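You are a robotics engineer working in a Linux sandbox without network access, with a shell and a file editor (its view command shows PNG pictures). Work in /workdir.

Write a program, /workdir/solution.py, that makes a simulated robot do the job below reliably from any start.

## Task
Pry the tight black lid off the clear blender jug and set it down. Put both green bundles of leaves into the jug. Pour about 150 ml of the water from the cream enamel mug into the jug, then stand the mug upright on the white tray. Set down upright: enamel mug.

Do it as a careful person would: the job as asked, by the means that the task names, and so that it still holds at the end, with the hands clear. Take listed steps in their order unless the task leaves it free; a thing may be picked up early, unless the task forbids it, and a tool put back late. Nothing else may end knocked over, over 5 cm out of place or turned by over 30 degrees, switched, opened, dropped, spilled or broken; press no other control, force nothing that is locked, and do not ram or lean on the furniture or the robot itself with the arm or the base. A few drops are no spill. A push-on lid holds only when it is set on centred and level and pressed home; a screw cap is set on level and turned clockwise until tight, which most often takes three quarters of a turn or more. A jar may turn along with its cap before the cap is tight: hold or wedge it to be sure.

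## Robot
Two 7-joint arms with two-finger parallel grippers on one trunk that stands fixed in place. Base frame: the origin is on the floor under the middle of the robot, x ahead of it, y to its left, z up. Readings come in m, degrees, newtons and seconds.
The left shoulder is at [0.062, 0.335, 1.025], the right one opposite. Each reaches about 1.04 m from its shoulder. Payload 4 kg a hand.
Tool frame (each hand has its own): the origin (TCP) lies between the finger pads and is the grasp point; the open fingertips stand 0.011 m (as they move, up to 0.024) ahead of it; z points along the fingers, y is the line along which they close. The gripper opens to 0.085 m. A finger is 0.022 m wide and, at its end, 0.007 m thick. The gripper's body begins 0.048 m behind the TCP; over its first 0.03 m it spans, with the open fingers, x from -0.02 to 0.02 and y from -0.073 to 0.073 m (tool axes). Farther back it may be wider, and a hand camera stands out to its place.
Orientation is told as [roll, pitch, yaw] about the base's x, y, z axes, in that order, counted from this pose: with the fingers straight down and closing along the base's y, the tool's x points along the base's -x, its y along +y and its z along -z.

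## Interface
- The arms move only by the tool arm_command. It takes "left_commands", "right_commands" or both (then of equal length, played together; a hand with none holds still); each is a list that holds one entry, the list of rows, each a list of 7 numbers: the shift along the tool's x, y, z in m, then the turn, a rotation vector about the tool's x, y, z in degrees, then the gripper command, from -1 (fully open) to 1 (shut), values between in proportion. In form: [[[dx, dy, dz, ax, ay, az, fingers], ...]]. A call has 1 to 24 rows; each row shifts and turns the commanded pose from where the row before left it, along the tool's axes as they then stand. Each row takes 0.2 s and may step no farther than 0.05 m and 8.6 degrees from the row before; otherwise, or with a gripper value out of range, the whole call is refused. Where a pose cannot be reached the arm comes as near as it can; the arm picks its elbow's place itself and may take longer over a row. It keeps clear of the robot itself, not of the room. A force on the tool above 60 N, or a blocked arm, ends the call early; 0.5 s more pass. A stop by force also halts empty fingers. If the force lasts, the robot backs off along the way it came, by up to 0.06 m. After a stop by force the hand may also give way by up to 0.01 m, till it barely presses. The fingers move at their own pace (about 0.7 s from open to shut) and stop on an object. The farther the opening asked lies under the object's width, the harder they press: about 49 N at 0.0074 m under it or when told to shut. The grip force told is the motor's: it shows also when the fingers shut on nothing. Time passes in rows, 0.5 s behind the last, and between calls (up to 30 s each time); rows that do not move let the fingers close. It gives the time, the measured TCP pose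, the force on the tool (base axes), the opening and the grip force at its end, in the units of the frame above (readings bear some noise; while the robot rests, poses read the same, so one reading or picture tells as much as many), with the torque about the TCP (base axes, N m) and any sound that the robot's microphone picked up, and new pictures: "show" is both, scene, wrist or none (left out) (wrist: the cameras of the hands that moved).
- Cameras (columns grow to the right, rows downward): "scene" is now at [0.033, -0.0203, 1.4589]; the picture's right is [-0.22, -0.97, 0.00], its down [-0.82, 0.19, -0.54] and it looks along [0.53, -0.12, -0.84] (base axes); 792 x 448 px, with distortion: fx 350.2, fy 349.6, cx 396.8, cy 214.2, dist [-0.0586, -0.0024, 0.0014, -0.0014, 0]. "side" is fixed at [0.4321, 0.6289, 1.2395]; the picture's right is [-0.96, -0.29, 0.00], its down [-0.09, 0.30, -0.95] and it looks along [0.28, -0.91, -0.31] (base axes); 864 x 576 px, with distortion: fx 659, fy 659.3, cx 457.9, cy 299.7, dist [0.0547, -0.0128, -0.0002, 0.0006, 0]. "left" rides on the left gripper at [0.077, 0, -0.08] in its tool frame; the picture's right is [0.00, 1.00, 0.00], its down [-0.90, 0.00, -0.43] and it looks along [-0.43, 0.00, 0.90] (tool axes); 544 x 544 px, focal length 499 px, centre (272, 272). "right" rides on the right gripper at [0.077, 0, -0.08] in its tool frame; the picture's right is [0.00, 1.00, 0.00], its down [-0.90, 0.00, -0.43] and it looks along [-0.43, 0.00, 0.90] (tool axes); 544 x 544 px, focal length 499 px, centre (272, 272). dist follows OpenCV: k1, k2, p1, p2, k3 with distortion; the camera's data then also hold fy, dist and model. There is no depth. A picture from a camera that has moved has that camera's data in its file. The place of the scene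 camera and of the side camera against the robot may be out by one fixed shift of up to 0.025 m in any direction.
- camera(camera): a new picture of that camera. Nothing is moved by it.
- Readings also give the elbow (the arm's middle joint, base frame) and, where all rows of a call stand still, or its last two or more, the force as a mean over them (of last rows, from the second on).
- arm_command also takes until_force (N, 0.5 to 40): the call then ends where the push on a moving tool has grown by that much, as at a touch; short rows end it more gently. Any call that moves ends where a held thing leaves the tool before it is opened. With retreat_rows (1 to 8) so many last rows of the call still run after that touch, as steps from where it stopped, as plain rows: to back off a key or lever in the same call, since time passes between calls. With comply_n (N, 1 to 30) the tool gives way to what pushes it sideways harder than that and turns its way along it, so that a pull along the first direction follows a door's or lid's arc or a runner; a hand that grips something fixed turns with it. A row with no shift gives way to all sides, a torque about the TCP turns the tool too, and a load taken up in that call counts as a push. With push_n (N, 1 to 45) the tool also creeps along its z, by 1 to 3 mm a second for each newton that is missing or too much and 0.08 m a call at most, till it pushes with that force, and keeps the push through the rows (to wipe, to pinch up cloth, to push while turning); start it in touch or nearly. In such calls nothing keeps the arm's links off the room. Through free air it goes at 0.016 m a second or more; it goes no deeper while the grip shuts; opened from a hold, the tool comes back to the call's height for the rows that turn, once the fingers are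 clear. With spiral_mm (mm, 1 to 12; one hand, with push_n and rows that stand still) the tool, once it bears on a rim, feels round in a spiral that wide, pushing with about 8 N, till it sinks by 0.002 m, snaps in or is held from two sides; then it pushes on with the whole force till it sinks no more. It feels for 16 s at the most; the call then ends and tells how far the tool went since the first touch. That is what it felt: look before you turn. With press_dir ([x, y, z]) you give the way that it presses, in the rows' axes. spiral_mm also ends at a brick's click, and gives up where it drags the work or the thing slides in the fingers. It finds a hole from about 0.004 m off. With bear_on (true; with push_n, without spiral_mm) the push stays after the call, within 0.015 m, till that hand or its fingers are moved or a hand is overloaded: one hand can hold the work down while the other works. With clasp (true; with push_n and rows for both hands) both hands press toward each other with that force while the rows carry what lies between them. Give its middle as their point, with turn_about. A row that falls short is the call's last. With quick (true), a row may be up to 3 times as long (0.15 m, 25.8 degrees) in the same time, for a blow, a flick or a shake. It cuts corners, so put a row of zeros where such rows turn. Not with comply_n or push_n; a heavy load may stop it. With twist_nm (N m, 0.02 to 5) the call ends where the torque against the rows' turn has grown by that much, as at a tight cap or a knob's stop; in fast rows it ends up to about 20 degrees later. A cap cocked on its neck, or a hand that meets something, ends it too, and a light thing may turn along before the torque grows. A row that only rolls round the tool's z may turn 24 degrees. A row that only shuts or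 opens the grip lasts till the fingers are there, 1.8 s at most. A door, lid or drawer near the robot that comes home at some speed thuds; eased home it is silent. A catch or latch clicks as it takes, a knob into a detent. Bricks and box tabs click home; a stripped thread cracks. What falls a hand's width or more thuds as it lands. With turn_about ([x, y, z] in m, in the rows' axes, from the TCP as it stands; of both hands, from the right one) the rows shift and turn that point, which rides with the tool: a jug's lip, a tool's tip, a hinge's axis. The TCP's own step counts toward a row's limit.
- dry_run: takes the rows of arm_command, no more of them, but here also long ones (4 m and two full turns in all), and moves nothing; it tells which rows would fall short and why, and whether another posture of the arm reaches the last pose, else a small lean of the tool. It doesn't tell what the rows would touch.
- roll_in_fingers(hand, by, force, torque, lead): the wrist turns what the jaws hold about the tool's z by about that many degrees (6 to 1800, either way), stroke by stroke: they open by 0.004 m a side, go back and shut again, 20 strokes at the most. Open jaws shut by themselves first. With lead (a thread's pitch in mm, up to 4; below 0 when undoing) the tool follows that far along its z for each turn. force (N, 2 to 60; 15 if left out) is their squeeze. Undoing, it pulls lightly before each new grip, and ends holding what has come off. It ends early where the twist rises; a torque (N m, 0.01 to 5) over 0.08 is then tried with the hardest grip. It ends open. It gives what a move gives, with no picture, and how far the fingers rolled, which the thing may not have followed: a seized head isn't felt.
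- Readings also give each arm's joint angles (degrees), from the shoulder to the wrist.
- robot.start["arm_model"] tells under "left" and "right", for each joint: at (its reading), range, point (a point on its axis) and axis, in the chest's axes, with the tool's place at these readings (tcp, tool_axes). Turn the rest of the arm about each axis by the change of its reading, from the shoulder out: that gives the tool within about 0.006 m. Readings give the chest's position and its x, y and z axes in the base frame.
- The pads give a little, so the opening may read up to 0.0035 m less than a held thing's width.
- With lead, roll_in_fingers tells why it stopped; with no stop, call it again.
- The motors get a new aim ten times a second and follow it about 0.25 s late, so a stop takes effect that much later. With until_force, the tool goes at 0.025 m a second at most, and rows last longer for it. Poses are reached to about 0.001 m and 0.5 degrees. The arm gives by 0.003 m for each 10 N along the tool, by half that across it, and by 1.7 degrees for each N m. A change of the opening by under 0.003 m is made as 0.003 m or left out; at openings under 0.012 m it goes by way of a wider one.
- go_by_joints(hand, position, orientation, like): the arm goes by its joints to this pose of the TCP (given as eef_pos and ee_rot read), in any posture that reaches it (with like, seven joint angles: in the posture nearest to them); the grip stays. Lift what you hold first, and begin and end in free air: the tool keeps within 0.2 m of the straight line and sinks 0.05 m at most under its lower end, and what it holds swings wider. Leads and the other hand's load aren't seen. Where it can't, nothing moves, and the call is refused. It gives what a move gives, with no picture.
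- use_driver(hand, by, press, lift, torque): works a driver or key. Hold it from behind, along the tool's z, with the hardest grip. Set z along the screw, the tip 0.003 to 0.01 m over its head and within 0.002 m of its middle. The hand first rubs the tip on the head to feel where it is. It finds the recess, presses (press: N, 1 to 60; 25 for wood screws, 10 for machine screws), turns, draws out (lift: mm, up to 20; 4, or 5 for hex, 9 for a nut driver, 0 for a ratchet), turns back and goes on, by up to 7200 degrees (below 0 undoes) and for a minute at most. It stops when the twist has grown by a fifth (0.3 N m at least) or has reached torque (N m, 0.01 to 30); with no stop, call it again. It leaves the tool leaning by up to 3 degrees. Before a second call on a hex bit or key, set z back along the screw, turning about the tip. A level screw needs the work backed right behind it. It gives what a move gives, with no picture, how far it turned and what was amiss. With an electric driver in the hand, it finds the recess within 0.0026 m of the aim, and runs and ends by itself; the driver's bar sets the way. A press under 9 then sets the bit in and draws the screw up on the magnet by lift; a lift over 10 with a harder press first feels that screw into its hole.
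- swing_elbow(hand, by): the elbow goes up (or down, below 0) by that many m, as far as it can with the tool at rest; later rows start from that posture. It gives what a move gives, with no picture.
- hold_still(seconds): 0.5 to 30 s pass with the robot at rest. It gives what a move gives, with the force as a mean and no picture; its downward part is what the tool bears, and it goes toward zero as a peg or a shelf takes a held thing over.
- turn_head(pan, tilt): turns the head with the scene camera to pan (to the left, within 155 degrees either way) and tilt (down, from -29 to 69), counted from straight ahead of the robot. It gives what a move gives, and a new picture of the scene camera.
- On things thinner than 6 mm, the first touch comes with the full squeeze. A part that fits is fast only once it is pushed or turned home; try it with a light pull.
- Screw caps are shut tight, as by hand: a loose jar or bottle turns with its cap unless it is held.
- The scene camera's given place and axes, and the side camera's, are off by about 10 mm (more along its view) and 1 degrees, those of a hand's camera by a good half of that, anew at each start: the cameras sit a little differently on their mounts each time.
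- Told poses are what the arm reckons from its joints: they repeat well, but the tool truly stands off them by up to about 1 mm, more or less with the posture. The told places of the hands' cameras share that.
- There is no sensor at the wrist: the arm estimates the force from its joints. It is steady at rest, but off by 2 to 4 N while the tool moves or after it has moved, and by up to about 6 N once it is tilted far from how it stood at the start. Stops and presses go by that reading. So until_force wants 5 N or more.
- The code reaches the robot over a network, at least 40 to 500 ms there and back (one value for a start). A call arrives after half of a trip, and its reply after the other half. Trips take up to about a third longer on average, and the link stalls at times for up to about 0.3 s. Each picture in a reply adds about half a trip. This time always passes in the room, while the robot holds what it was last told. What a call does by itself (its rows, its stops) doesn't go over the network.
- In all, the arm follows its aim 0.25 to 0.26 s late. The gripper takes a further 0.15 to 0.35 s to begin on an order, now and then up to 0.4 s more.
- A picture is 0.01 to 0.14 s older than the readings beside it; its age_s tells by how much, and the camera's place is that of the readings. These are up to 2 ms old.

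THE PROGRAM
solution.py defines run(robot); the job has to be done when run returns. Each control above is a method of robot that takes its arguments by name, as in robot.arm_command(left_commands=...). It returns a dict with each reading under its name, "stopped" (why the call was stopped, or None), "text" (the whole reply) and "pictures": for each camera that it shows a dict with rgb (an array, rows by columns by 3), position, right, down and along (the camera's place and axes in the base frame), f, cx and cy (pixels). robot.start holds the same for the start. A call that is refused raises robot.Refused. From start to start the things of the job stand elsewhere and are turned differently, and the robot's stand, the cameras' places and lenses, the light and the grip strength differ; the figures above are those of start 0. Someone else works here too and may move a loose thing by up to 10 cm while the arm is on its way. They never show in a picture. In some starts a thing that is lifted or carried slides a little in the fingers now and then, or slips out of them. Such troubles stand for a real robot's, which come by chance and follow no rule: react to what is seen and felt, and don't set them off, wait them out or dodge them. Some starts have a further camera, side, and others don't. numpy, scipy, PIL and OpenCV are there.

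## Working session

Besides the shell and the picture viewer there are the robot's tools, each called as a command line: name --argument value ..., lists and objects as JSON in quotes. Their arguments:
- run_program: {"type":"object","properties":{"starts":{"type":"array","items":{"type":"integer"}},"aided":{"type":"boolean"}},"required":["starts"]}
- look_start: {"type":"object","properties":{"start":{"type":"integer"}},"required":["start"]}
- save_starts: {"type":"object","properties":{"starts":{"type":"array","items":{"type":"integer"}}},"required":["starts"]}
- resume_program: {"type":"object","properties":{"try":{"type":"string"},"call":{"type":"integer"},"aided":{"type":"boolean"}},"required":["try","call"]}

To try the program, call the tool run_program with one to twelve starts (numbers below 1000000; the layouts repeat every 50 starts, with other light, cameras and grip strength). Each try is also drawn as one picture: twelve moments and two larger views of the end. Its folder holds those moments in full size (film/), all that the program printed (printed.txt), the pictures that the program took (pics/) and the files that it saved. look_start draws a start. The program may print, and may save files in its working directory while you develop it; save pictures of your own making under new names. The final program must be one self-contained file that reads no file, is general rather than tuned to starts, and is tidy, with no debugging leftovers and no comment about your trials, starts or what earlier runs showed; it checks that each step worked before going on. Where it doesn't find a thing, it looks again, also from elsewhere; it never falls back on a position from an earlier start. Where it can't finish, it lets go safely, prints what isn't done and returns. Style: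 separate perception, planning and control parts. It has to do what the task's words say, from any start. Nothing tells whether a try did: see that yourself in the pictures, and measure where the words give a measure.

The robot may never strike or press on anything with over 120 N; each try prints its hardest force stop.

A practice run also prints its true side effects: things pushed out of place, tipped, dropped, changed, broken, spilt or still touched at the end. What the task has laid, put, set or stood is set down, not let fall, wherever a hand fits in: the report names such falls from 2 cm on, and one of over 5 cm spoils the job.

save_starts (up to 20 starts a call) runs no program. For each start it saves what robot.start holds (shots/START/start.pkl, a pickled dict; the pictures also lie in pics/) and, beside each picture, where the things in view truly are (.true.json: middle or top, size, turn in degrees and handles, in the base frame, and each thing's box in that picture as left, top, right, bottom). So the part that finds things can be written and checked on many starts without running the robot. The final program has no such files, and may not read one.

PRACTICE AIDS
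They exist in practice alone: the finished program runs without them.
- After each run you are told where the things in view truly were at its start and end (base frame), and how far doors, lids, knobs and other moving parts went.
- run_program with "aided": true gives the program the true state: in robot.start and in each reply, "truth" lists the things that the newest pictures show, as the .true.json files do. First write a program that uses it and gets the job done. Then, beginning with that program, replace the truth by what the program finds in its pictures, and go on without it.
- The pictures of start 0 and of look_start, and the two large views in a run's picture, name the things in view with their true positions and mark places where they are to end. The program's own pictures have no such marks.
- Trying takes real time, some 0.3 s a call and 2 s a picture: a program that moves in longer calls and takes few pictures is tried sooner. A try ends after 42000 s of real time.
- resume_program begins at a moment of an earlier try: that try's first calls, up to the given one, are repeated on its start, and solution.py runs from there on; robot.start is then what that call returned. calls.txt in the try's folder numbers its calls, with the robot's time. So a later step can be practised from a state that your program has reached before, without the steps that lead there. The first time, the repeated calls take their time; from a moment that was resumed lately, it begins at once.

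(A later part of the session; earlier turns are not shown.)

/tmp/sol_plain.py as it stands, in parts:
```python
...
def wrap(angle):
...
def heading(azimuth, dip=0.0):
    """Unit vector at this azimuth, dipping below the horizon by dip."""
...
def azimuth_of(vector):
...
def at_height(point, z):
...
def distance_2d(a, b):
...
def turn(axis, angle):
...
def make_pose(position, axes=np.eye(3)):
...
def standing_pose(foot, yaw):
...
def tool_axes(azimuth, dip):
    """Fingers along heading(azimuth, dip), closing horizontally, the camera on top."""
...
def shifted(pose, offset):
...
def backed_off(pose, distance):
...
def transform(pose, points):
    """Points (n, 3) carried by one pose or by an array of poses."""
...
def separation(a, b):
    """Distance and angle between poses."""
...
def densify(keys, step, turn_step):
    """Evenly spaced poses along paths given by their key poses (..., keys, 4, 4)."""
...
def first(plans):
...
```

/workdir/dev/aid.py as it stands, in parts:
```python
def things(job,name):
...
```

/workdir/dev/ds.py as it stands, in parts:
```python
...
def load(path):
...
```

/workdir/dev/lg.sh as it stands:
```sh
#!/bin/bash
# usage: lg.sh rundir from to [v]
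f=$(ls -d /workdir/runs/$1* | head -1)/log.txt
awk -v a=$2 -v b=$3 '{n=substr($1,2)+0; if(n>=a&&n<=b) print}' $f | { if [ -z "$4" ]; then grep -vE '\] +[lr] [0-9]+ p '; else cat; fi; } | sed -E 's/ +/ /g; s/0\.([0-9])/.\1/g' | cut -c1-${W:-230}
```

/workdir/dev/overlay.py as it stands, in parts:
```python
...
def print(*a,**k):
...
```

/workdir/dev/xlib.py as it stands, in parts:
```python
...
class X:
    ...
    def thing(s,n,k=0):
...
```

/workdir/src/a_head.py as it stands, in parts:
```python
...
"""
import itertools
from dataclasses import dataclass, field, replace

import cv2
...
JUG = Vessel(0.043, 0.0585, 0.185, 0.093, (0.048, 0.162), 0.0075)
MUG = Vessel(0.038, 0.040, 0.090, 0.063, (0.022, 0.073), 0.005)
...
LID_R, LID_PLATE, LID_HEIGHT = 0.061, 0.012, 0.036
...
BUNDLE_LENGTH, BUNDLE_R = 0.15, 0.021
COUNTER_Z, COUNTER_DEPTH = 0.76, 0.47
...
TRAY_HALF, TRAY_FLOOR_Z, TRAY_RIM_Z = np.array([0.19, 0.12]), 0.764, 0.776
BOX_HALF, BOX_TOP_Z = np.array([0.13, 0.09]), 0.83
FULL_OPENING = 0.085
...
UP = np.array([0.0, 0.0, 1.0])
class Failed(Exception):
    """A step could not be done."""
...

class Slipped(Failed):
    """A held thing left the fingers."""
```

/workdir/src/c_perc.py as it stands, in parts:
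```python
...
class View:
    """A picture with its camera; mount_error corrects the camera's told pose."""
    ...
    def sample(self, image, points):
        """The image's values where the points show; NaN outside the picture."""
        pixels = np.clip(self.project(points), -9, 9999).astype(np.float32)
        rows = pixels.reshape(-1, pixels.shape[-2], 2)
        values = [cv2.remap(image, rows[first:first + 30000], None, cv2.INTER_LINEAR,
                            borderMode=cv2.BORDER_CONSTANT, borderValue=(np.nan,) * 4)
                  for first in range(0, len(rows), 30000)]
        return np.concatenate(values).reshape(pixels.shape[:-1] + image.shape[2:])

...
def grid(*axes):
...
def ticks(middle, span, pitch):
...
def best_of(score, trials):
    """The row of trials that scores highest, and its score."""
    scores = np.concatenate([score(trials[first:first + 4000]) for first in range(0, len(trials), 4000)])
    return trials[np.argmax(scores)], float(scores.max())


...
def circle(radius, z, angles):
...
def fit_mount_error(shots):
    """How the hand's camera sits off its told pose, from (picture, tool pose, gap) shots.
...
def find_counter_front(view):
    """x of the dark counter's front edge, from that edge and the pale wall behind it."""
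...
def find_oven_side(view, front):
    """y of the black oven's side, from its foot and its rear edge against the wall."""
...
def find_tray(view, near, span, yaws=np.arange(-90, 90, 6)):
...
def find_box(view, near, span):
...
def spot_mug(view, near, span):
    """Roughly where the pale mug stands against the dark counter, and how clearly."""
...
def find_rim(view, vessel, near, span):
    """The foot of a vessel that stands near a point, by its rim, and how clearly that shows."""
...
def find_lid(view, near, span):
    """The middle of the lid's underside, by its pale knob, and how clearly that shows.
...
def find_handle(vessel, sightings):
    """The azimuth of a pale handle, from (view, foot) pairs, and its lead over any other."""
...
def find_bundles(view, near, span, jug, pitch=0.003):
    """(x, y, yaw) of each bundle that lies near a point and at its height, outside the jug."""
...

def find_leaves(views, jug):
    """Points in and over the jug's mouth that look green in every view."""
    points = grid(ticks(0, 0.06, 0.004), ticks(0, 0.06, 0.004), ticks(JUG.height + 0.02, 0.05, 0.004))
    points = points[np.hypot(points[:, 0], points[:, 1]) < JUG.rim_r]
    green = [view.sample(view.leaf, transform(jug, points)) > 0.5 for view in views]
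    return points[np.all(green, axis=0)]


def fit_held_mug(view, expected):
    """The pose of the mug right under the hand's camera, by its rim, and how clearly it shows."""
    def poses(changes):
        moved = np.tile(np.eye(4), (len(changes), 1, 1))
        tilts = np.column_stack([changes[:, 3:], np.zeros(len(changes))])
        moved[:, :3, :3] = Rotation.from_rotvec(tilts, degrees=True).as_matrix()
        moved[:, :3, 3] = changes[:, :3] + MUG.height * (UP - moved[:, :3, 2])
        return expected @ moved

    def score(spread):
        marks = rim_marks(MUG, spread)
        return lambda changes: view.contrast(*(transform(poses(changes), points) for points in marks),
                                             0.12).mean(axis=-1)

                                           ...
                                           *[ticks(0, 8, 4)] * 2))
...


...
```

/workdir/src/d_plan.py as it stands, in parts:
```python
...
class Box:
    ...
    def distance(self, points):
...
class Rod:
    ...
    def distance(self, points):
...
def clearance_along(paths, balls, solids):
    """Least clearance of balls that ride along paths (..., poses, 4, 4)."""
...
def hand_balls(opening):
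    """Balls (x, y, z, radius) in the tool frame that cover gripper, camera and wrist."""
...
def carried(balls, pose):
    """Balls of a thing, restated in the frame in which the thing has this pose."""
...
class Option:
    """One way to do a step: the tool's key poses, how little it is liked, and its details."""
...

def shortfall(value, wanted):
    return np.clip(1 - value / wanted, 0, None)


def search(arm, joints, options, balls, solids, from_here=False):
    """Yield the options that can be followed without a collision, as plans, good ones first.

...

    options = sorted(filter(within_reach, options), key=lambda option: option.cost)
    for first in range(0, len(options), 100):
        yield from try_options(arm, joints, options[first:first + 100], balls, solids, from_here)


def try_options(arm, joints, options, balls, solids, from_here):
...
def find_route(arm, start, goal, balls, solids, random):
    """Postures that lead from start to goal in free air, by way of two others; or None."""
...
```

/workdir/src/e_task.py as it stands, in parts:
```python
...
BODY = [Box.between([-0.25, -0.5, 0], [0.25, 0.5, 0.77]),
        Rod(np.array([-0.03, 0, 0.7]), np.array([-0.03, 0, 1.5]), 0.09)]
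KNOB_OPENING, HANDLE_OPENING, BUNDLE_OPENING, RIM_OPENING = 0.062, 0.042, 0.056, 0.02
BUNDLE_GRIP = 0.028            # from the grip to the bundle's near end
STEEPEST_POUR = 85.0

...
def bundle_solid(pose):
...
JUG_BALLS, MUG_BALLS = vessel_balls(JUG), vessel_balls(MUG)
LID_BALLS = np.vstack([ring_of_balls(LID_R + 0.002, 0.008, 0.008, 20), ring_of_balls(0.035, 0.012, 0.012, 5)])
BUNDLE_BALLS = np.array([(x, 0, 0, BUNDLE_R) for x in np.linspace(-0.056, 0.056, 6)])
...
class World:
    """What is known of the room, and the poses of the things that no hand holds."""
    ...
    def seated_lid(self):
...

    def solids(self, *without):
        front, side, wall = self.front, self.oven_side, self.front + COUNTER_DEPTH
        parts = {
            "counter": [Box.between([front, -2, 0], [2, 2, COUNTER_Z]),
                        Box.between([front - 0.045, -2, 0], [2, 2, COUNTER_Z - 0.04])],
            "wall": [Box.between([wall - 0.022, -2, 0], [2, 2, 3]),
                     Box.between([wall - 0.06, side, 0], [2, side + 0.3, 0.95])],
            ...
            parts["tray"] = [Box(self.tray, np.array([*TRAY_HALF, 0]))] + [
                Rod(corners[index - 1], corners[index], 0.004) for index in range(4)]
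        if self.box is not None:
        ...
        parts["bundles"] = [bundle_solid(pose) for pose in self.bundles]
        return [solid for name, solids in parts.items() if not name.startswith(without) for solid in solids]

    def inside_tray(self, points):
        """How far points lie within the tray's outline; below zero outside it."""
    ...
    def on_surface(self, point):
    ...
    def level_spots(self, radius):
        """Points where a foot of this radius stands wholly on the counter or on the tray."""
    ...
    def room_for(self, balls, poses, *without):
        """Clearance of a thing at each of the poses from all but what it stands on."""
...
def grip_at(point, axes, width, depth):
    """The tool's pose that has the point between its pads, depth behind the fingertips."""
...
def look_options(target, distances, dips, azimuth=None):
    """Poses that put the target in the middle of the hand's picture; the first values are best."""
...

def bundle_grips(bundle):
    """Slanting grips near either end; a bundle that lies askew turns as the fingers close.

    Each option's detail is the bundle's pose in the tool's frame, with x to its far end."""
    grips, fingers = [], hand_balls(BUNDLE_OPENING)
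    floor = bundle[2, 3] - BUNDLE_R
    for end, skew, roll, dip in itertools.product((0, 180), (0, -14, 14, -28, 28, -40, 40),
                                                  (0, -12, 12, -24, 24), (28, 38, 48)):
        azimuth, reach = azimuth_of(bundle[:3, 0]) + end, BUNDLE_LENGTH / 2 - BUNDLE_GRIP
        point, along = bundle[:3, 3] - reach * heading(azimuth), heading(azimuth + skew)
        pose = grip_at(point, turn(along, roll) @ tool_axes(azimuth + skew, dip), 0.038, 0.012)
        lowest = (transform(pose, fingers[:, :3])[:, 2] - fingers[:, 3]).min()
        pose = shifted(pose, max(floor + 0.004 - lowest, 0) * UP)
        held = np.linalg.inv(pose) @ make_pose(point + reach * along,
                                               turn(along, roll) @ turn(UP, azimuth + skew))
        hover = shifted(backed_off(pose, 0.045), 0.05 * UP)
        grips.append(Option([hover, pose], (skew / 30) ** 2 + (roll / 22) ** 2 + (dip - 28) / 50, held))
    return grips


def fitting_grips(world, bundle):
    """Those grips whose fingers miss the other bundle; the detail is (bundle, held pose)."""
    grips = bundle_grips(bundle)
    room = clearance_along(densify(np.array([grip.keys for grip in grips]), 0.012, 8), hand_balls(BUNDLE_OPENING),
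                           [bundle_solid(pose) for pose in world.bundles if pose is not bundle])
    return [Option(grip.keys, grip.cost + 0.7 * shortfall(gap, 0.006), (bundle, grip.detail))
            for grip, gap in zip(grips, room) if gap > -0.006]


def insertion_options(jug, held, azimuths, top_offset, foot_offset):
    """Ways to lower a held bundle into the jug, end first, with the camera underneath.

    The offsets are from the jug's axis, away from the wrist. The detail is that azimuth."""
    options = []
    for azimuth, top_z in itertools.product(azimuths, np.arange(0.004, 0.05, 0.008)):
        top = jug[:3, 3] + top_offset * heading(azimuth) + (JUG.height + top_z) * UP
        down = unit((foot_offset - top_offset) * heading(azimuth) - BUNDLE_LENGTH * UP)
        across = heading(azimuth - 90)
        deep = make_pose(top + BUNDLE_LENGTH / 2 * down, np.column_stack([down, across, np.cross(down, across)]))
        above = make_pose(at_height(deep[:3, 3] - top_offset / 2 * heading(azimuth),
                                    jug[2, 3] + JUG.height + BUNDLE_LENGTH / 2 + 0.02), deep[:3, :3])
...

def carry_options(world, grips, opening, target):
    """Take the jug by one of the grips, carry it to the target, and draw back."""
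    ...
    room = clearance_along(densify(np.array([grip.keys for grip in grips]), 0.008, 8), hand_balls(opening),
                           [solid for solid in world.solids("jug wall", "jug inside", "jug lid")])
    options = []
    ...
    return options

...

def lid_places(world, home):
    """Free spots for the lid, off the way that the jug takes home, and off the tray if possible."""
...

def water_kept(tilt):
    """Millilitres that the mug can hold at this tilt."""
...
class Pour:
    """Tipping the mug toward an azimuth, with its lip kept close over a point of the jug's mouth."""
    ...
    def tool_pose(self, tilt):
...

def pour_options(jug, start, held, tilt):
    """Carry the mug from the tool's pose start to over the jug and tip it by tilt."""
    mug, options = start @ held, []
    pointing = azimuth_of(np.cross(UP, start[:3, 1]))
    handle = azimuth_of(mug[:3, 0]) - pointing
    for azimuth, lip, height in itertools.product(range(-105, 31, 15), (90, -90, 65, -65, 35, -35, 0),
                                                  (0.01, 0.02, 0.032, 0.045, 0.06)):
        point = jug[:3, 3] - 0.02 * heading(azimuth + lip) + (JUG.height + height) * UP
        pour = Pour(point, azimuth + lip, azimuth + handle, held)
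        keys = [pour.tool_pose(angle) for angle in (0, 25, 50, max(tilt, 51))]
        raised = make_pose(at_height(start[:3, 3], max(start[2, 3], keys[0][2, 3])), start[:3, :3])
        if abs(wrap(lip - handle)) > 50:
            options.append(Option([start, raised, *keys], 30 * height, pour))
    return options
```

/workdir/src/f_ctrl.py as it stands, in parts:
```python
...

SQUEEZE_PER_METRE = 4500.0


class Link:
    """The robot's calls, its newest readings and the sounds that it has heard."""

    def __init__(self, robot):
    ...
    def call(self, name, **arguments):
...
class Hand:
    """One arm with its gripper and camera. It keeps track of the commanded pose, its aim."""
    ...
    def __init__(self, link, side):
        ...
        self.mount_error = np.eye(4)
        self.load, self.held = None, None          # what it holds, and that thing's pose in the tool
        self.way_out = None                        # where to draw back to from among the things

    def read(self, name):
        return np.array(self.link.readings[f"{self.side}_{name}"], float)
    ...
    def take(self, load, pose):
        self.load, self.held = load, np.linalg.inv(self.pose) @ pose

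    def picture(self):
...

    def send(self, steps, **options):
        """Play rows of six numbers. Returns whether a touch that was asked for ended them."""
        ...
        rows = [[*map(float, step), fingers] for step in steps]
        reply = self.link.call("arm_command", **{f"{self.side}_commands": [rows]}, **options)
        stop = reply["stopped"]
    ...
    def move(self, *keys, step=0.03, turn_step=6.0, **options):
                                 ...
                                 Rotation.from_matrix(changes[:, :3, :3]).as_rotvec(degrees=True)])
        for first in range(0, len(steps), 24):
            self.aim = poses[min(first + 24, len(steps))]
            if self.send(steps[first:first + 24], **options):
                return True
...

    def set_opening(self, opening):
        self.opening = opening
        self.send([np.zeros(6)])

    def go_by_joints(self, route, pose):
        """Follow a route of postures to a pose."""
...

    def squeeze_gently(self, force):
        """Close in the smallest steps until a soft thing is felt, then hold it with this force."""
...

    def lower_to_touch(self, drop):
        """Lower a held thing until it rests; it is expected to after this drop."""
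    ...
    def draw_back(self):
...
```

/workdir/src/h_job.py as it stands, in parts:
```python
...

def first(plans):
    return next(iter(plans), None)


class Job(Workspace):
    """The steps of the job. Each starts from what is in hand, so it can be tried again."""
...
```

View /workdir/dev/m1.jpg

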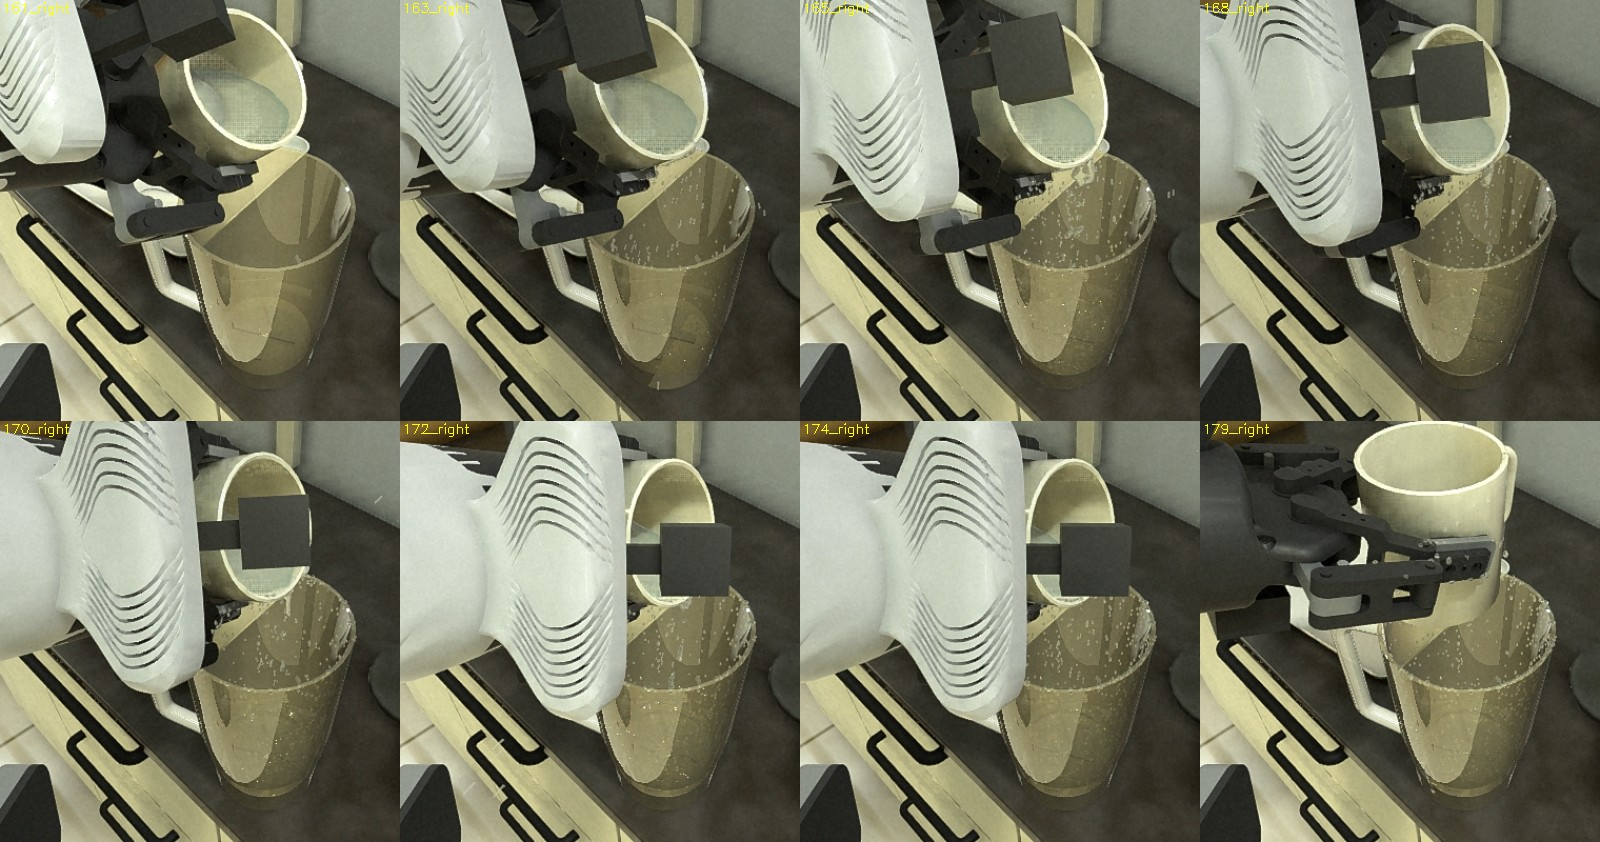

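```bash
cd /workdir && cat dev/x1.py; W=130 dev/lg.sh 022_start9 20 75 v | grep -v TRUTH | sed -E 's/p \[[^]]*\]//' | cut -c1-110 | head -60; python3 - <<'EOF'
import json
for t in json.load(open('/workdir/shots/9/pics/000_scene.true.json')) if isinstance(json.load(open('/workdir/shots/9/pics/000_scene.true.json')),list) else json.load(open('/workdir/shots/9/pics/000_scene.true.json')).get('things'):
    print({k:v for k,v in t.items() if k!='box'})
EOF
ls shots
```

```text
def _run(robot):
    job=Job(robot);h=job.right;L=job.link;ST['verbose']=0;aided_world(job);w=job.world
    tiny=np.array([0,0,0.0002,0,0,0]);S=[]
    def rd(tag=''): S.append(f'{tag}{h.gap*1e3:.1f}/{h.squeeze:.0f}')
    def sf(f,*a,**k):
        try: f(*a,**k)
        except Failed as e: S.append('!!')
    h.set_opening(0.062)
    plan=job.reach(h,approach(knob_grips(w.seated_lid),0.07),'knob',('jug lid','jug inside'));h.feel_way(plan.keys[1]);h.set_opening(0.03)
    for target in (39.5,39,38.5,38,37.5,37,36,35,33):
        S=[f'{target}:']
        for rep in range(4):
            sf(h.set_opening,0.046 if rep<2 else target/1e3+0.0035);h.opening=target/1e3
            sf(h.send,[tiny*(-1)**rep*(rep%2)]);rd(' | ');L.wait(0.5);rd()
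        _print(*S)
    sf(h.set_opening,0.06);h.move(plan.keys[0])
{'name': 'blender jug', 'centre': [0.635, -0.24, 0.853], 'size': [0.165, 0.112, 0.185], 'yaw': 61.0, 'tilt': 0, 'foot_top_z': [0.76, 0.945]}
{'name': 'pandan bundle', 'centre': [0.673, 0.232, 0.787], 'size': [0.15, 0.05, 0.05], 'yaw': -172.0, 'tilt': 17, 'foot_top_z': [0.754, 0.82]}
{'name': 'pandan bundle', 'centre': [0.678, 0.172, 0.783], 'size': [0.15, 0.05, 0.05], 'yaw': -164.0, 'tilt': 35, 'foot_top_z': [0.74, 0.825]}
{'name': 'enamel cup', 'centre': [0.582, 0.41, 0.805], 'size': [0.108, 0.08, 0.09], 'yaw': 94.0, 'tilt': 0, 'foot_top_z': [0.76, 0.85]}
{'name': 'draining tray', 'top': [0.691, 0.096, 0.764], 'size': [0.222, 0.362], 'yaw': -172.0}
{'name': 'blender lid', 'centre': [0.623, -0.261, 0.963], 'size': [0.122, 0.122, 0.036], 'yaw': 61.0, 'tilt': 0, 'foot_top_z': [0.945, 0.981]}
{'name': 'pandan tea box', 'centre': [0.655, -0.515, 1.197], 'size': [0.1, 0.06, 0.055], 'yaw': 0.0, 'tilt': 1, 'foot_top_z': [1.169, 1.225]}
{'name': 'blender rotor', 'centre': [0.623, -0.261, 0.783], 'moves': 'turns', 'axis': [0.0, 0.0, 1.0], 'pivot': [0.623, -0.261, 0.783], 'now': 0.0, 'shut_open': [0.0, 360.0]}
0
1
10
11
12
13
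14
15
16
17
18
19
2
20
21
22
23
24
25
26
27
28
29
3
4
5
6
7
8
9
```

```bash
cd /workdir && cp -r src /tmp/src_v1 && python3 - <<'EOF'
import re
def sub(path,old,new,count=1):
    s=open(path).read();assert old in s,(path,old[:60]);open(path,'w').write(s.replace(old,new,count))
def between(path,a,b,new):
    s=open(path).read();i=s.index(a);j=s.index(b,i) if b else len(s);open(path,'w').write(s[:i]+new+s[j:])

sub('src/a_head.py','import itertools\n','import itertools\nfrom contextlib import suppress\n')

# ---- perception
between('src/c_perc.py','def find_leaves','def fit_held_mug','''def find_leaves(views, jug):
    """Points in the jug's upper half and over it that look green in every view."""
    points = grid(ticks(0, 0.06, 0.004), ticks(0, 0.06, 0.004), ticks(JUG.height + 0.02, 0.1, 0.004))
    points = points[np.hypot(points[:, 0], points[:, 1]) < JUG.rim_r]
    green = [view.sample(view.leaf, transform(jug, points)) > 0.5 for view in views]
    return points[np.all(green, axis=0)]


''')

# ---- planning
T='src/e_task.py'
sub(T,'''KNOB_OPENING, HANDLE_OPENING, BUNDLE_OPENING, RIM_OPENING = 0.062, 0.042, 0.056, 0.02
BUNDLE_GRIP = 0.028            # from the grip to the bundle's near end
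''','''KNOB_OPENING, HANDLE_OPENING, BUNDLE_OPENING, RIM_OPENING = 0.062, 0.042, 0.055, 0.02
BUNDLE_GRIP = 0.024            # from the bundle's middle to the grip
LIP_PAST_AXIS = 0.018          # so that what runs back along the mug's wall drips into the jug too
''')
between(T,'    def solids(self, *without):','        front, side, wall','''    def solids(self, *without):
        return [solid for name, solids in self.parts().items() if not name.startswith(without)
                for solid in solids]

    def parts(self):
''')
sub(T,'''        return [solid for name, solids in parts.items() if not name.startswith(without) for solid in solids]
''','''        return parts
''')
between(T,'def bundle_grips','def carry_options','''def bundle_grips(bundle):
    """Grips across a bundle, a little off its middle, with the camera on either side.

    Each option's detail is the bundle's pose in the tool's frame, with x to its longer end."""
    grips, fingertips = [], hand_balls(2 * BUNDLE_R)
    fingertips = fingertips[fingertips[:, 2] > 0]
    for end, flip, roll, dip in itertools.product((0, 180), (0, 180), (0, -10, 10, -20, 20, -30, 30),
                                                  (60, 45, 75, 90, 33)):
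        azimuth = azimuth_of(bundle[:3, 0]) + end
        rolled = turn(heading(azimuth), roll)
        pose = grip_at(bundle[:3, 3] - BUNDLE_GRIP * heading(azimuth),
                       rolled @ tool_axes(azimuth, dip) @ turn(UP, flip), 2 * BUNDLE_R, 0.017)
        lowest = (transform(pose, fingertips[:, :3])[:, 2] - fingertips[:, 3]).min()
        too_low = max(bundle[2, 3] - BUNDLE_R + 0.003 - lowest, 0)
        pose = shifted(pose, too_low / rolled[2, 2] * rolled[:, 2])
        held = np.linalg.inv(pose) @ make_pose(bundle[:3, 3], rolled @ turn(UP, azimuth))
        hover = shifted(backed_off(pose, 0.045), 0.05 * rolled[:, 2])
        grips.append(Option([hover, pose], (roll / 20) ** 2 + abs(dip - 52) / 60, held))
    return grips


def fitting_grips(world, bundle):
    """Those grips whose fingers miss the other bundle; the detail is (bundle, held pose)."""
    grips = bundle_grips(bundle)
    room = clearance_along(densify(np.array([grip.keys for grip in grips]), 0.012, 8),
                           hand_balls(BUNDLE_OPENING),
                           [bundle_solid(pose) for pose in world.bundles if pose is not bundle])
    return [Option(grip.keys, grip.cost + 0.7 * shortfall(gap, 0.006), (bundle, grip.detail))
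            for grip, gap in zip(grips, room) if gap > -0.006]


def free_side(world):
    """The direction from the jug's axis to where the leaves in it leave the most room."""
    azimuths, depths = np.arange(0, 360, 10), np.linspace(0, 0.06, 4)
    spots = circle(0.025, JUG.height - depths[:, None], azimuths)
    room = cKDTree(world.leaves).query(spots)[0].sum(axis=0)
    return world.jug[:3, :3] @ heading(azimuths[np.argmax(room)])


def insertion_options(world, held):
    """Ways to lower a held bundle into the jug, longer end first.

    It is leant on the wall: the first on the far one, the second across from the first."""
    options, side = [], free_side(world) if len(world.leaves) else None
    for azimuth, top_z in itertools.product(range(-120, 121, 15), np.arange(0.01, 0.11, 0.008)):
        outward, entry = (heading(azimuth), 0.008) if side is None else (side, 0.02)
        hanging = np.column_stack([-UP, heading(azimuth - 90), -heading(azimuth)])
        mouth = make_pose(world.jug[:3, 3] + JUG.height * UP, turn(np.cross(UP, outward), 3) @ hanging)
        above = shifted(mouth, entry * outward + (BUNDLE_LENGTH / 2 + 0.02) * UP)
        deep = shifted(mouth, 0.022 * outward + (top_z - BUNDLE_LENGTH / 2) * UP)
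        options.append(Option([pose @ np.linalg.inv(held) for pose in (above, deep)], 25 * top_z))
    return options


def jug_paths(world, target):
    """Low ways for the jug to a target, as (cost, key poses), that keep clear of the rest.

    A thing that the jug all but touches at either end may be passed as closely as that."""
    source, solids = world.jug, world.solids("jug", "counter", "tray")
    change = wrap(azimuth_of(target[:3, 0]) - azimuth_of(source[:3, 0]))
    grace = [max(0.002 - clearance_along(np.array([source, target]), JUG_BALLS, [solid]), 0)
             for solid in solids]
    paths = []
    for lift, share, aside in itertools.product((0.008, 0.024, 0.06), (0.5, 0, 1), (0, 0.05)):
        z = max(source[2, 3], target[2, 3]) + lift
        middle = at_height(source[:3, 3] + target[:3, 3], 2 * z) / 2 + [0, aside, 0]
        keys = [make_pose(at_height(source[:3, 3], z), source[:3, :3]),
                make_pose(middle, turn(UP, share * change) @ source[:3, :3]),
                make_pose(at_height(target[:3, 3], z), target[:3, :3])]
        way = densify(np.array(keys), 0.015, 8)
        room = min(clearance_along(way, JUG_BALLS, world.parts()["tray"]) - 0.003,
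                   *(clearance_along(way, JUG_BALLS, [solid]) + extra for solid, extra in zip(solids, grace)))
        if room > 0:
            paths.append((10 * lift + 6 * aside + shortfall(room, 0.01) + 0.1 * (share != 0.5),
                          [source, *keys, target]))
    return sorted(paths, key=lambda path: path[0])[:2]


''')
sub(T,'''[solid for solid in world.solids("jug wall", "jug inside", "jug lid")])''','''world.solids("jug wall", "jug inside", "jug lid"))''')
between(T,'def lid_places','def water_kept','''def off_the_way(world, home, spots):
    """How far spots are from the ground that the jug covers, now and on its way home."""
    return Rod(world.jug[:3, 3], home[:3, 3] + 1e-6, JUG.rim_r).distance(spots)


def lid_places(world, home):
    """Free spots for the lid, out of the jug's way, and off the tray if possible."""
    spots = world.level_spots(LID_R - 0.01)
    room = world.room_for(LID_BALLS, np.array([make_pose(spot) for spot in spots]), "lid")
    way = off_the_way(world, home, spots) - LID_R
    cost = (shortfall(room, 0.04) + 2 * shortfall(way, 0.05) + 2 * (spots[:, 2] > COUNTER_Z)
            + 2 * np.linalg.norm(spots - world.jug[:3, 3], axis=1)
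            + 3 * np.clip(spots[:, 1] - world.jug[1, 3], 0, 1))
    return [(cost[index], spots[index]) for index in np.argsort(cost) if min(room[index], way[index]) > 0.008]


def mug_places(world, home):
    """Spots on the tray: well inside it, well over the counter and out of the jug's way first."""
    spots = world.level_spots(MUG.rim_r)
    spots = spots[spots[:, 2] > COUNTER_Z]
    cost = (2 * shortfall(world.inside_tray(spots), 0.1) + 2 * shortfall(spots[:, 0] - world.front, 0.14)
            + 3 * shortfall(off_the_way(world, home, spots), 0.16) + 0.5 * np.abs(spots[:, 1] - 0.3))
    return list(zip(cost, spots))


''')
between(T,'def pour_options',None,'''def pour_options(jug, start, held, tilt):
    """Carry the mug from the tool's pose start to over the jug and tip it by tilt.

    It is best tipped away from the fingers, since they lead water astray."""
    mug, options = start @ held, []
    pointing = azimuth_of(np.cross(UP, start[:3, 1]))
    handle = azimuth_of(mug[:3, 0]) - pointing
    for azimuth, lip, height in itertools.product(range(-105, 31, 15), (0, 25, -25, 45, -45, 65, -65, 90, -90),
                                                  (0.004, 0.012, 0.02, 0.032, 0.045, 0.06)):
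        aim = LIP_PAST_AXIS * heading(azimuth + lip) + 0.01 * (lip / 90) ** 2 * heading(azimuth)
        pour = Pour(jug[:3, 3] + aim + (JUG.height + height) * UP, azimuth + lip, azimuth + handle, held)
        keys = [pour.tool_pose(angle) for angle in (0, 25, 50, max(tilt, 51))]
        raised = make_pose(at_height(start[:3, 3], max(start[2, 3], keys[0][2, 3])), start[:3, :3])
        if abs(wrap(lip - handle)) > 50:
            options.append(Option([start, raised, *keys], 30 * height + (lip / 90) ** 2, pour))
    return options
''')

# ---- control
F='src/f_ctrl.py'
sub(F,'''SQUEEZE_PER_METRE = 4500.0


''','')
sub(F,'''        self.way_out = None  ''','''        self.origin = None                         # the tool's pose when it took that thing
        self.way_out = None  ''')
sub(F,'''        self.load, self.held = load, np.linalg.inv(self.pose) @ pose
''','''        self.load, self.held, self.origin = load, np.linalg.inv(self.pose) @ pose, self.pose
''')
between(F,'    def send(self','        reply = self.link.call("arm_command"','''    def send(self, steps, openings, **options):
        """Play rows of a step and an opening. Returns whether a touch that was asked for ended them."""
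        fingers = np.clip(1 - 2 * np.broadcast_to(openings, len(steps)) / FULL_OPENING, -1, 1)
        rows = np.column_stack([steps, fingers]).tolist()
''')
sub(F,'self.send(steps[first:first + 24], **options)','self.send(steps[first:first + 24], self.opening, **options)')
sub(F,'''    def set_opening(self, opening):
        self.opening = opening
        self.send([np.zeros(6)])
''','''    def set_opening(self, *openings):
        self.opening = openings[-1]
        self.send(np.zeros((len(openings), 6)), openings)
''')
between(F,'    def squeeze_gently','    def lower_to_touch','''    def close_gently(self, widest, narrowest):
        """Meet a soft thing. The jaws' least step is 3 mm, so finer ones go back and forth."""
        self.set_opening(widest)
        while self.squeeze < 1.2 or self.gap < self.opening + 0.0004:
            if self.opening < narrowest:
                raise Failed("the fingers closed on nothing")
            with suppress(Slipped):
                self.set_opening(self.opening + 0.0032, self.opening - 0.0008)

    def tighten(self):
        """Hold a soft thing just firmly enough to carry it."""
        while self.squeeze < SOFT_SQUEEZE:
            if self.squeeze < 0.8:
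                raise Slipped("it is not between the fingers")
            self.set_opening(self.opening - 0.0031)

''')
sub(F,'''

class Link:''','''
SOFT_SQUEEZE = 7.5             # newtons; the jaws' least step adds about as much again


class Link:''')
sub(F,'''        self.load, self.held = None, None
        self.set_opening(min(opening, FULL_OPENING))
''','''        self.load, self.held = None, None
        with suppress(Slipped):
            self.set_opening(min(opening, FULL_OPENING))
''')
EOF
cat > src/g_base.py <<'EOF'


class Workspace:
    """The two hands and the world's model: going places and finding things."""

    def __init__(self, robot):
        self.link = Link(robot)
        self.left, self.right = Hand(self.link, "left"), Hand(self.link, "right")
        self.world = World()
        self.random = np.random.default_rng(0)
        self.watch = None              # the hand that has its camera on the open jug, and its pose

    # ---- going places ----

    def other(self, hand):
        return self.left if hand is self.right else self.right

    def other_arm(self, hand):
        other = self.other(hand)
        return other.arm.solids(other.joints, other.gap)

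    def balls(self, hand):
        """The hand as it is, with what it holds."""
        load = {"lid": LID_BALLS, "mug": MUG_BALLS, "bundle": BUNDLE_BALLS}.get(hand.load)
        return np.vstack([hand_balls(hand.gap)] + ([] if load is None else [carried(load, hand.held)]))

    def travel(self, hand, plans, what):
        """Go through free air to the start of the first plan that has a way there."""
        hand.draw_back()
        solids = self.world.solids() + BODY + self.other_arm(hand)
        for plan in itertools.islice(plans, 6):
            route = find_route(hand.arm, hand.joints, plan.first, self.balls(hand), solids, self.random)
            if route:
                hand.go_by_joints(route, plan.keys[0])
                return plan
        raise NoWay(f"the {hand.side} arm has no way to {what}")

    def reach(self, hand, options, what, without=(), from_here=False):
        """Choose one of the options and, unless it starts from here, go to its start.

        If none will do, the other hand makes room."""
        try:
            solids = self.world.solids(*without) + BODY + self.other_arm(hand)
            plans = search(hand.arm, hand.joints, options, self.balls(hand), solids, from_here)
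            plan = first(plans) if from_here else self.travel(hand, plans, what)
            if plan is None:
                raise NoWay(f"the {hand.side} arm has no way to {what}")
            return plan
        except NoWay:
            if self.other(hand).load or not self.park(self.other(hand)):
                raise
        return self.reach(hand, options, what, without, from_here)

    def park(self, hand):
        """Take the hand out to its side, where its camera sees only the floor; whether it moved."""
        side = 1 if hand is self.left else -1
        pose = make_pose([0.24, 0.9 * side, 1.08], tool_axes(72 * side, 45))
        away = separation(hand.pose, pose)[0] > 0.02
        if away:
            self.travel(hand, search(hand.arm, hand.joints, [Option([pose])], self.balls(hand), BODY), "rest")
        return away

    def calibrate(self, hand):
        self.park(hand)
        shots = []
        for opening in (0.025, 0.06, FULL_OPENING):
            hand.set_opening(opening)
            shots.append((hand.picture(), hand.pose, hand.gap))
        hand.mount_error = fit_mount_error(shots)

    # ---- finding things ----

    def look(self, hand, target, distances, dips, azimuth=None):
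        hand.draw_back()
        if not hand.load and hand.opening < FULL_OPENING:
            hand.set_opening(FULL_OPENING)
        self.reach(hand, look_options(target, distances, dips, azimuth), "a place to look from")
        return hand.view()

    def overview(self, pan=-5):
        """The head's view of the whole counter, with free hands out of the way."""
        for hand in (self.left, self.right):
            if not hand.load:
                self.park(hand)
        return View(self.link.call("turn_head", pan=pan, tilt=42)["pictures"]["scene"])

    def locate(self, name, near, spot, inspect):
        """Inspect the place where a thing should be; failing that, spot it anew from the head."""
        for pan, dips in ((-5, (85, 75, 65, 55)), (8, (70, 60, 80, 50)), (-18, (55, 45, 65))):
            for fresh in ([False, True] if near is not None else [True]):
                near = spot(self.overview(pan)) if fresh else near
                with suppress(NoWay):
                    found = None if near is None else inspect(near, dips)
                    if found is not None:
                        return found
            near = None
        raise Missing(f"the {name} was not found")

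    @property
    def counter(self):
        """The middle of the counter's free part, and its half size."""
        return (self.world.front + 0.22, self.world.oven_side + 0.55), (0.21, 0.58)

    def with_handle(self, hand, vessel, view, foot, known):
        """A vessel's pose; known is its last one, if any.

        One that is new or has moved is looked at from more sides until its handle is clear."""
        sightings = [(view, foot)]
        yaw, lead = find_handle(vessel, sightings)
        if known is not None and distance_2d(foot, known[:3, 3]) < 0.012:
            last = azimuth_of(known[:3, 0])
            return standing_pose(foot, yaw if lead > 0.35 and abs(wrap(yaw - last)) < 25 else last)
        for azimuth in (0, -45, 45):
            if lead < 0.35:
                middle = foot + 0.7 * vessel.height * UP
                sightings.append((self.look(hand, middle, (0.36, 0.42), (50, 60), azimuth), foot))
                yaw, lead = find_handle(vessel, sightings)
        if lead > 0.2:
            return standing_pose(foot, yaw)
        return None if known is None else make_pose(foot, known[:3, :3])

    def locate_room(self):
        """The counter, the oven and the wooden box, and roughly where all the rest is."""
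        world, view = self.world, self.overview()
        world.front = find_counter_front(view)
        world.oven_side = find_oven_side(view, world.front) + 0.04
        middle, half = self.counter
        tray, _ = find_tray(view, middle, half)
        box, _ = find_box(view, (middle[0], 0.4), (0.15, 0.3))
        world.mug = make_pose(at_height(spot_mug(view, middle, half)[0], COUNTER_Z))
        world.jug = make_pose(at_height(self.spot_jug(view), COUNTER_Z))
        world.tray = standing_pose(at_height(tray, TRAY_FLOOR_Z), tray[2])
        world.bundles = self.sight_bundles(view, middle, half)

        corner = np.array([world.front + 0.25, world.oven_side + 0.2, COUNTER_Z])
        view = self.look(self.right, corner, (0.58, 0.64), (55, 60), -15)
        world.front = find_counter_front(view)
        world.oven_side = find_oven_side(view, world.front)
        view = self.look(self.left, at_height(box, BOX_TOP_Z), (0.45, 0.5), (70, 60, 50))
        box, _ = find_box(view, box, (0.06, 0.06))
        world.box = standing_pose(at_height(box, COUNTER_Z), box[2])

    def locate_tray(self, hand):
        def inspect(near, dips):
            view = self.look(hand, at_height(near, COUNTER_Z), (0.52, 0.58, 0.46), np.array(dips) - 10)
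            place, clarity = find_tray(view, near, (0.12, 0.12))
            return standing_pose(at_height(place, TRAY_FLOOR_Z), place[2]) if clarity > 0.3 else None

        self.world.tray = self.locate("tray", self.world.tray[:3, 3],
                                      lambda view: find_tray(view, *self.counter)[0], inspect)

    def spot_jug(self, view):
        middle, half = self.counter
        if self.world.lid_on:
            return find_lid(view, at_height(middle, COUNTER_Z + JUG.height), half)[0]
        return find_rim(view, JUG, at_height(middle, COUNTER_Z), half)[0]

    def sight_jug(self, view, near, span):
        """The jug's foot if it shows clearly in this view, else None."""
        if self.world.lid_on:
            place, clarity = find_lid(view, near + JUG.height * UP, (span, span))
            return self.world.on_surface(place) if clarity > 0.33 else None
        place, clarity = find_rim(view, JUG, near, (span, span))
        return self.world.on_surface(place) if clarity > 0.22 else None

    def locate_jug(self, anew=False):
        """Find the jug from above; returns the view that shows it."""
        world, known = self.world, None if anew else self.world.jug

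        def inspect(near, dips):
            near = world.on_surface(near)
            world.jug = make_pose(near, world.jug[:3, :3])
            view = self.look(self.right, near + (JUG.height + 0.015) * UP, (0.27, 0.23, 0.32), dips)
            foot = self.sight_jug(view, near, 0.12)
            if foot is None:
                return None
            world.jug = make_pose(foot, world.jug[:3, :3])
            pose = self.with_handle(self.right, JUG, view, foot, known)
            return None if pose is None else (pose, view)

        world.jug, view = self.locate("jug", world.jug[:3, 3], self.spot_jug, inspect)
        return view

    def watch_jug(self, hand):
        """Find the open jug and the leaves in it, and leave this hand's camera on it."""
        world = self.world
        if self.watch and self.watch[0] is hand and separation(hand.pose, self.watch[1])[0] < 0.005:
            return
        from_above, near = self.locate_jug(), world.jug[:3, 3]
        if hand is self.left:
            self.park(self.right)
        for azimuth in (45, 15, 75):
            view = self.look(hand, near + JUG.height * UP, (0.36, 0.42, 0.3), (45, 55, 65),
                             azimuth if hand is self.right else -azimuth)
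            foot = self.sight_jug(view, near, 0.03)
            if foot is not None and distance_2d(foot, near) < 0.008:
                world.leaves, self.watch = find_leaves([from_above, view], world.jug), (hand, hand.pose)
                return
        raise Failed("the open jug does not show from the side")

    def locate_lid(self):
        """Find the loose lid, on the jug's rim or lower down."""
        world = self.world

        def inspect(near, dips):
            for level in (world.seated_lid[:3, 3], world.on_surface(near)):
                view = self.look(self.right, level + LID_HEIGHT * UP, (0.32, 0.27, 0.38), dips)
                place, clarity = find_lid(view, level, (0.06, 0.06) if level[2] > 0.9 else (0.16, 0.16))
                if clarity > 0.33:
                    return make_pose(place if level[2] > 0.9 else world.on_surface(place))
            return None

        def spot(view):
            return find_lid(view, at_height(self.counter[0], COUNTER_Z), self.counter[1])[0]

        world.lid = self.locate("lid", world.lid[:3, 3], spot, inspect)

    def locate_mug(self, anew=False):
        world, known = self.world, None if anew else self.world.mug

        def inspect(near, dips):
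            near = world.on_surface(near)
            world.mug = make_pose(near, world.mug[:3, :3])
            view = self.look(self.left, near + MUG.height * UP, (0.26, 0.22, 0.32), dips)
            foot, clarity = find_rim(view, MUG, near, (0.12, 0.12))
            return self.with_handle(self.left, MUG, view, foot, known) if clarity > 0.45 else None

        world.mug = self.locate("mug", world.mug[:3, 3], lambda view: spot_mug(view, *self.counter)[0], inspect)

    def sight_bundles(self, view, near, half):
        """The poses of the bundles that lie about; what shows through the jug doesn't count."""
        height = self.world.on_surface(near)[2] + BUNDLE_R
        places = find_bundles(view, at_height(near, height), half, self.world.jug)
        return [standing_pose(self.world.on_surface(place) + BUNDLE_R * UP, place[2]) for place in places]

    def nearest_hand(self, point):
        return self.left if point[1] > -0.12 else self.right

    def locate_bundles(self):
        """Look where the bundles should be, then from the head, then all along the counter."""
        world = self.world

        def middle_of(poses):
            close = [pose[:3, 3] for pose in poses if distance_2d(pose[:3, 3], poses[0][:3, 3]) < 0.12]
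            return np.mean(close, axis=0) if close else None

        def inspect(near, dips):
            view = self.look(self.nearest_hand(near), near, (0.3, 0.26, 0.36), dips)
            return self.sight_bundles(view, near, (0.2, 0.2)) or None

        def sweep():
            for y, azimuth in itertools.product(world.jug[1, 3] + np.array([0, 0.3, -0.2, 0.6]), (-45, 45)):
                spot = np.array([world.front + 0.25, max(y, world.oven_side + 0.15), COUNTER_Z])
                with suppress(NoWay):
                    view = self.look(self.nearest_hand(spot), spot, (0.5, 0.56), (70, 60, 50), azimuth)
                    near = middle_of(self.sight_bundles(view, spot, (0.25, 0.3)))
                    if near is not None:
                        return inspect(near, (85, 75, 65, 55)) or self.sight_bundles(view, near, (0.2, 0.2))
            raise Missing("no bundle was found")

        try:
            world.bundles = self.locate("bundle", middle_of(world.bundles),
                                        lambda view: middle_of(self.sight_bundles(view, *self.counter)), inspect)
        except Missing:
            world.bundles = sweep()
EOF
python3 - <<'EOF'
p='/workdir/src/a_head.py';s=open(p).read()
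s=s.replace('''class Slipped(Failed):''','''class NoWay(Failed):
    """An arm has no free way to where it should go."""


class Missing(Failed):
    """A thing was not found."""


class Slipped(Failed):''');open(p,'w').write(s)
p='/workdir/src/d_plan.py';s=open(p).read()
s=s.replace('''def shortfall(value''','''def first(plans):
    return next(iter(plans), None)


def shortfall(value''').replace('''    for first in range(0, len(options), 100):
        yield from try_options(arm, joints, options[first:first + 100], balls, solids, from_here)''','''    for index in range(0, len(options), 100):
        yield from try_options(arm, joints, options[index:index + 100], balls, solids, from_here)''');open(p,'w').write(s)
for f in('c_perc','f_ctrl'):
    p=f'/workdir/src/{f}.py';s=open(p).read()
    s=s.replace('rows[first:first + 30000]','rows[index:index + 30000]').replace('for first in range','for index in range').replace('trials[first:first + 4000]','trials[index:index + 4000]').replace('min(first + 24','min(index + 24').replace('steps[first:first + 24]','steps[index:index + 24]');open(p,'w').write(s)
EOF
grep -n "first" src/c_perc.py src/f_ctrl.py
```

```text
src/c_perc.py:40:        """From -1 to 1 for each pair of points: how clearly the first is the brighter."""
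```

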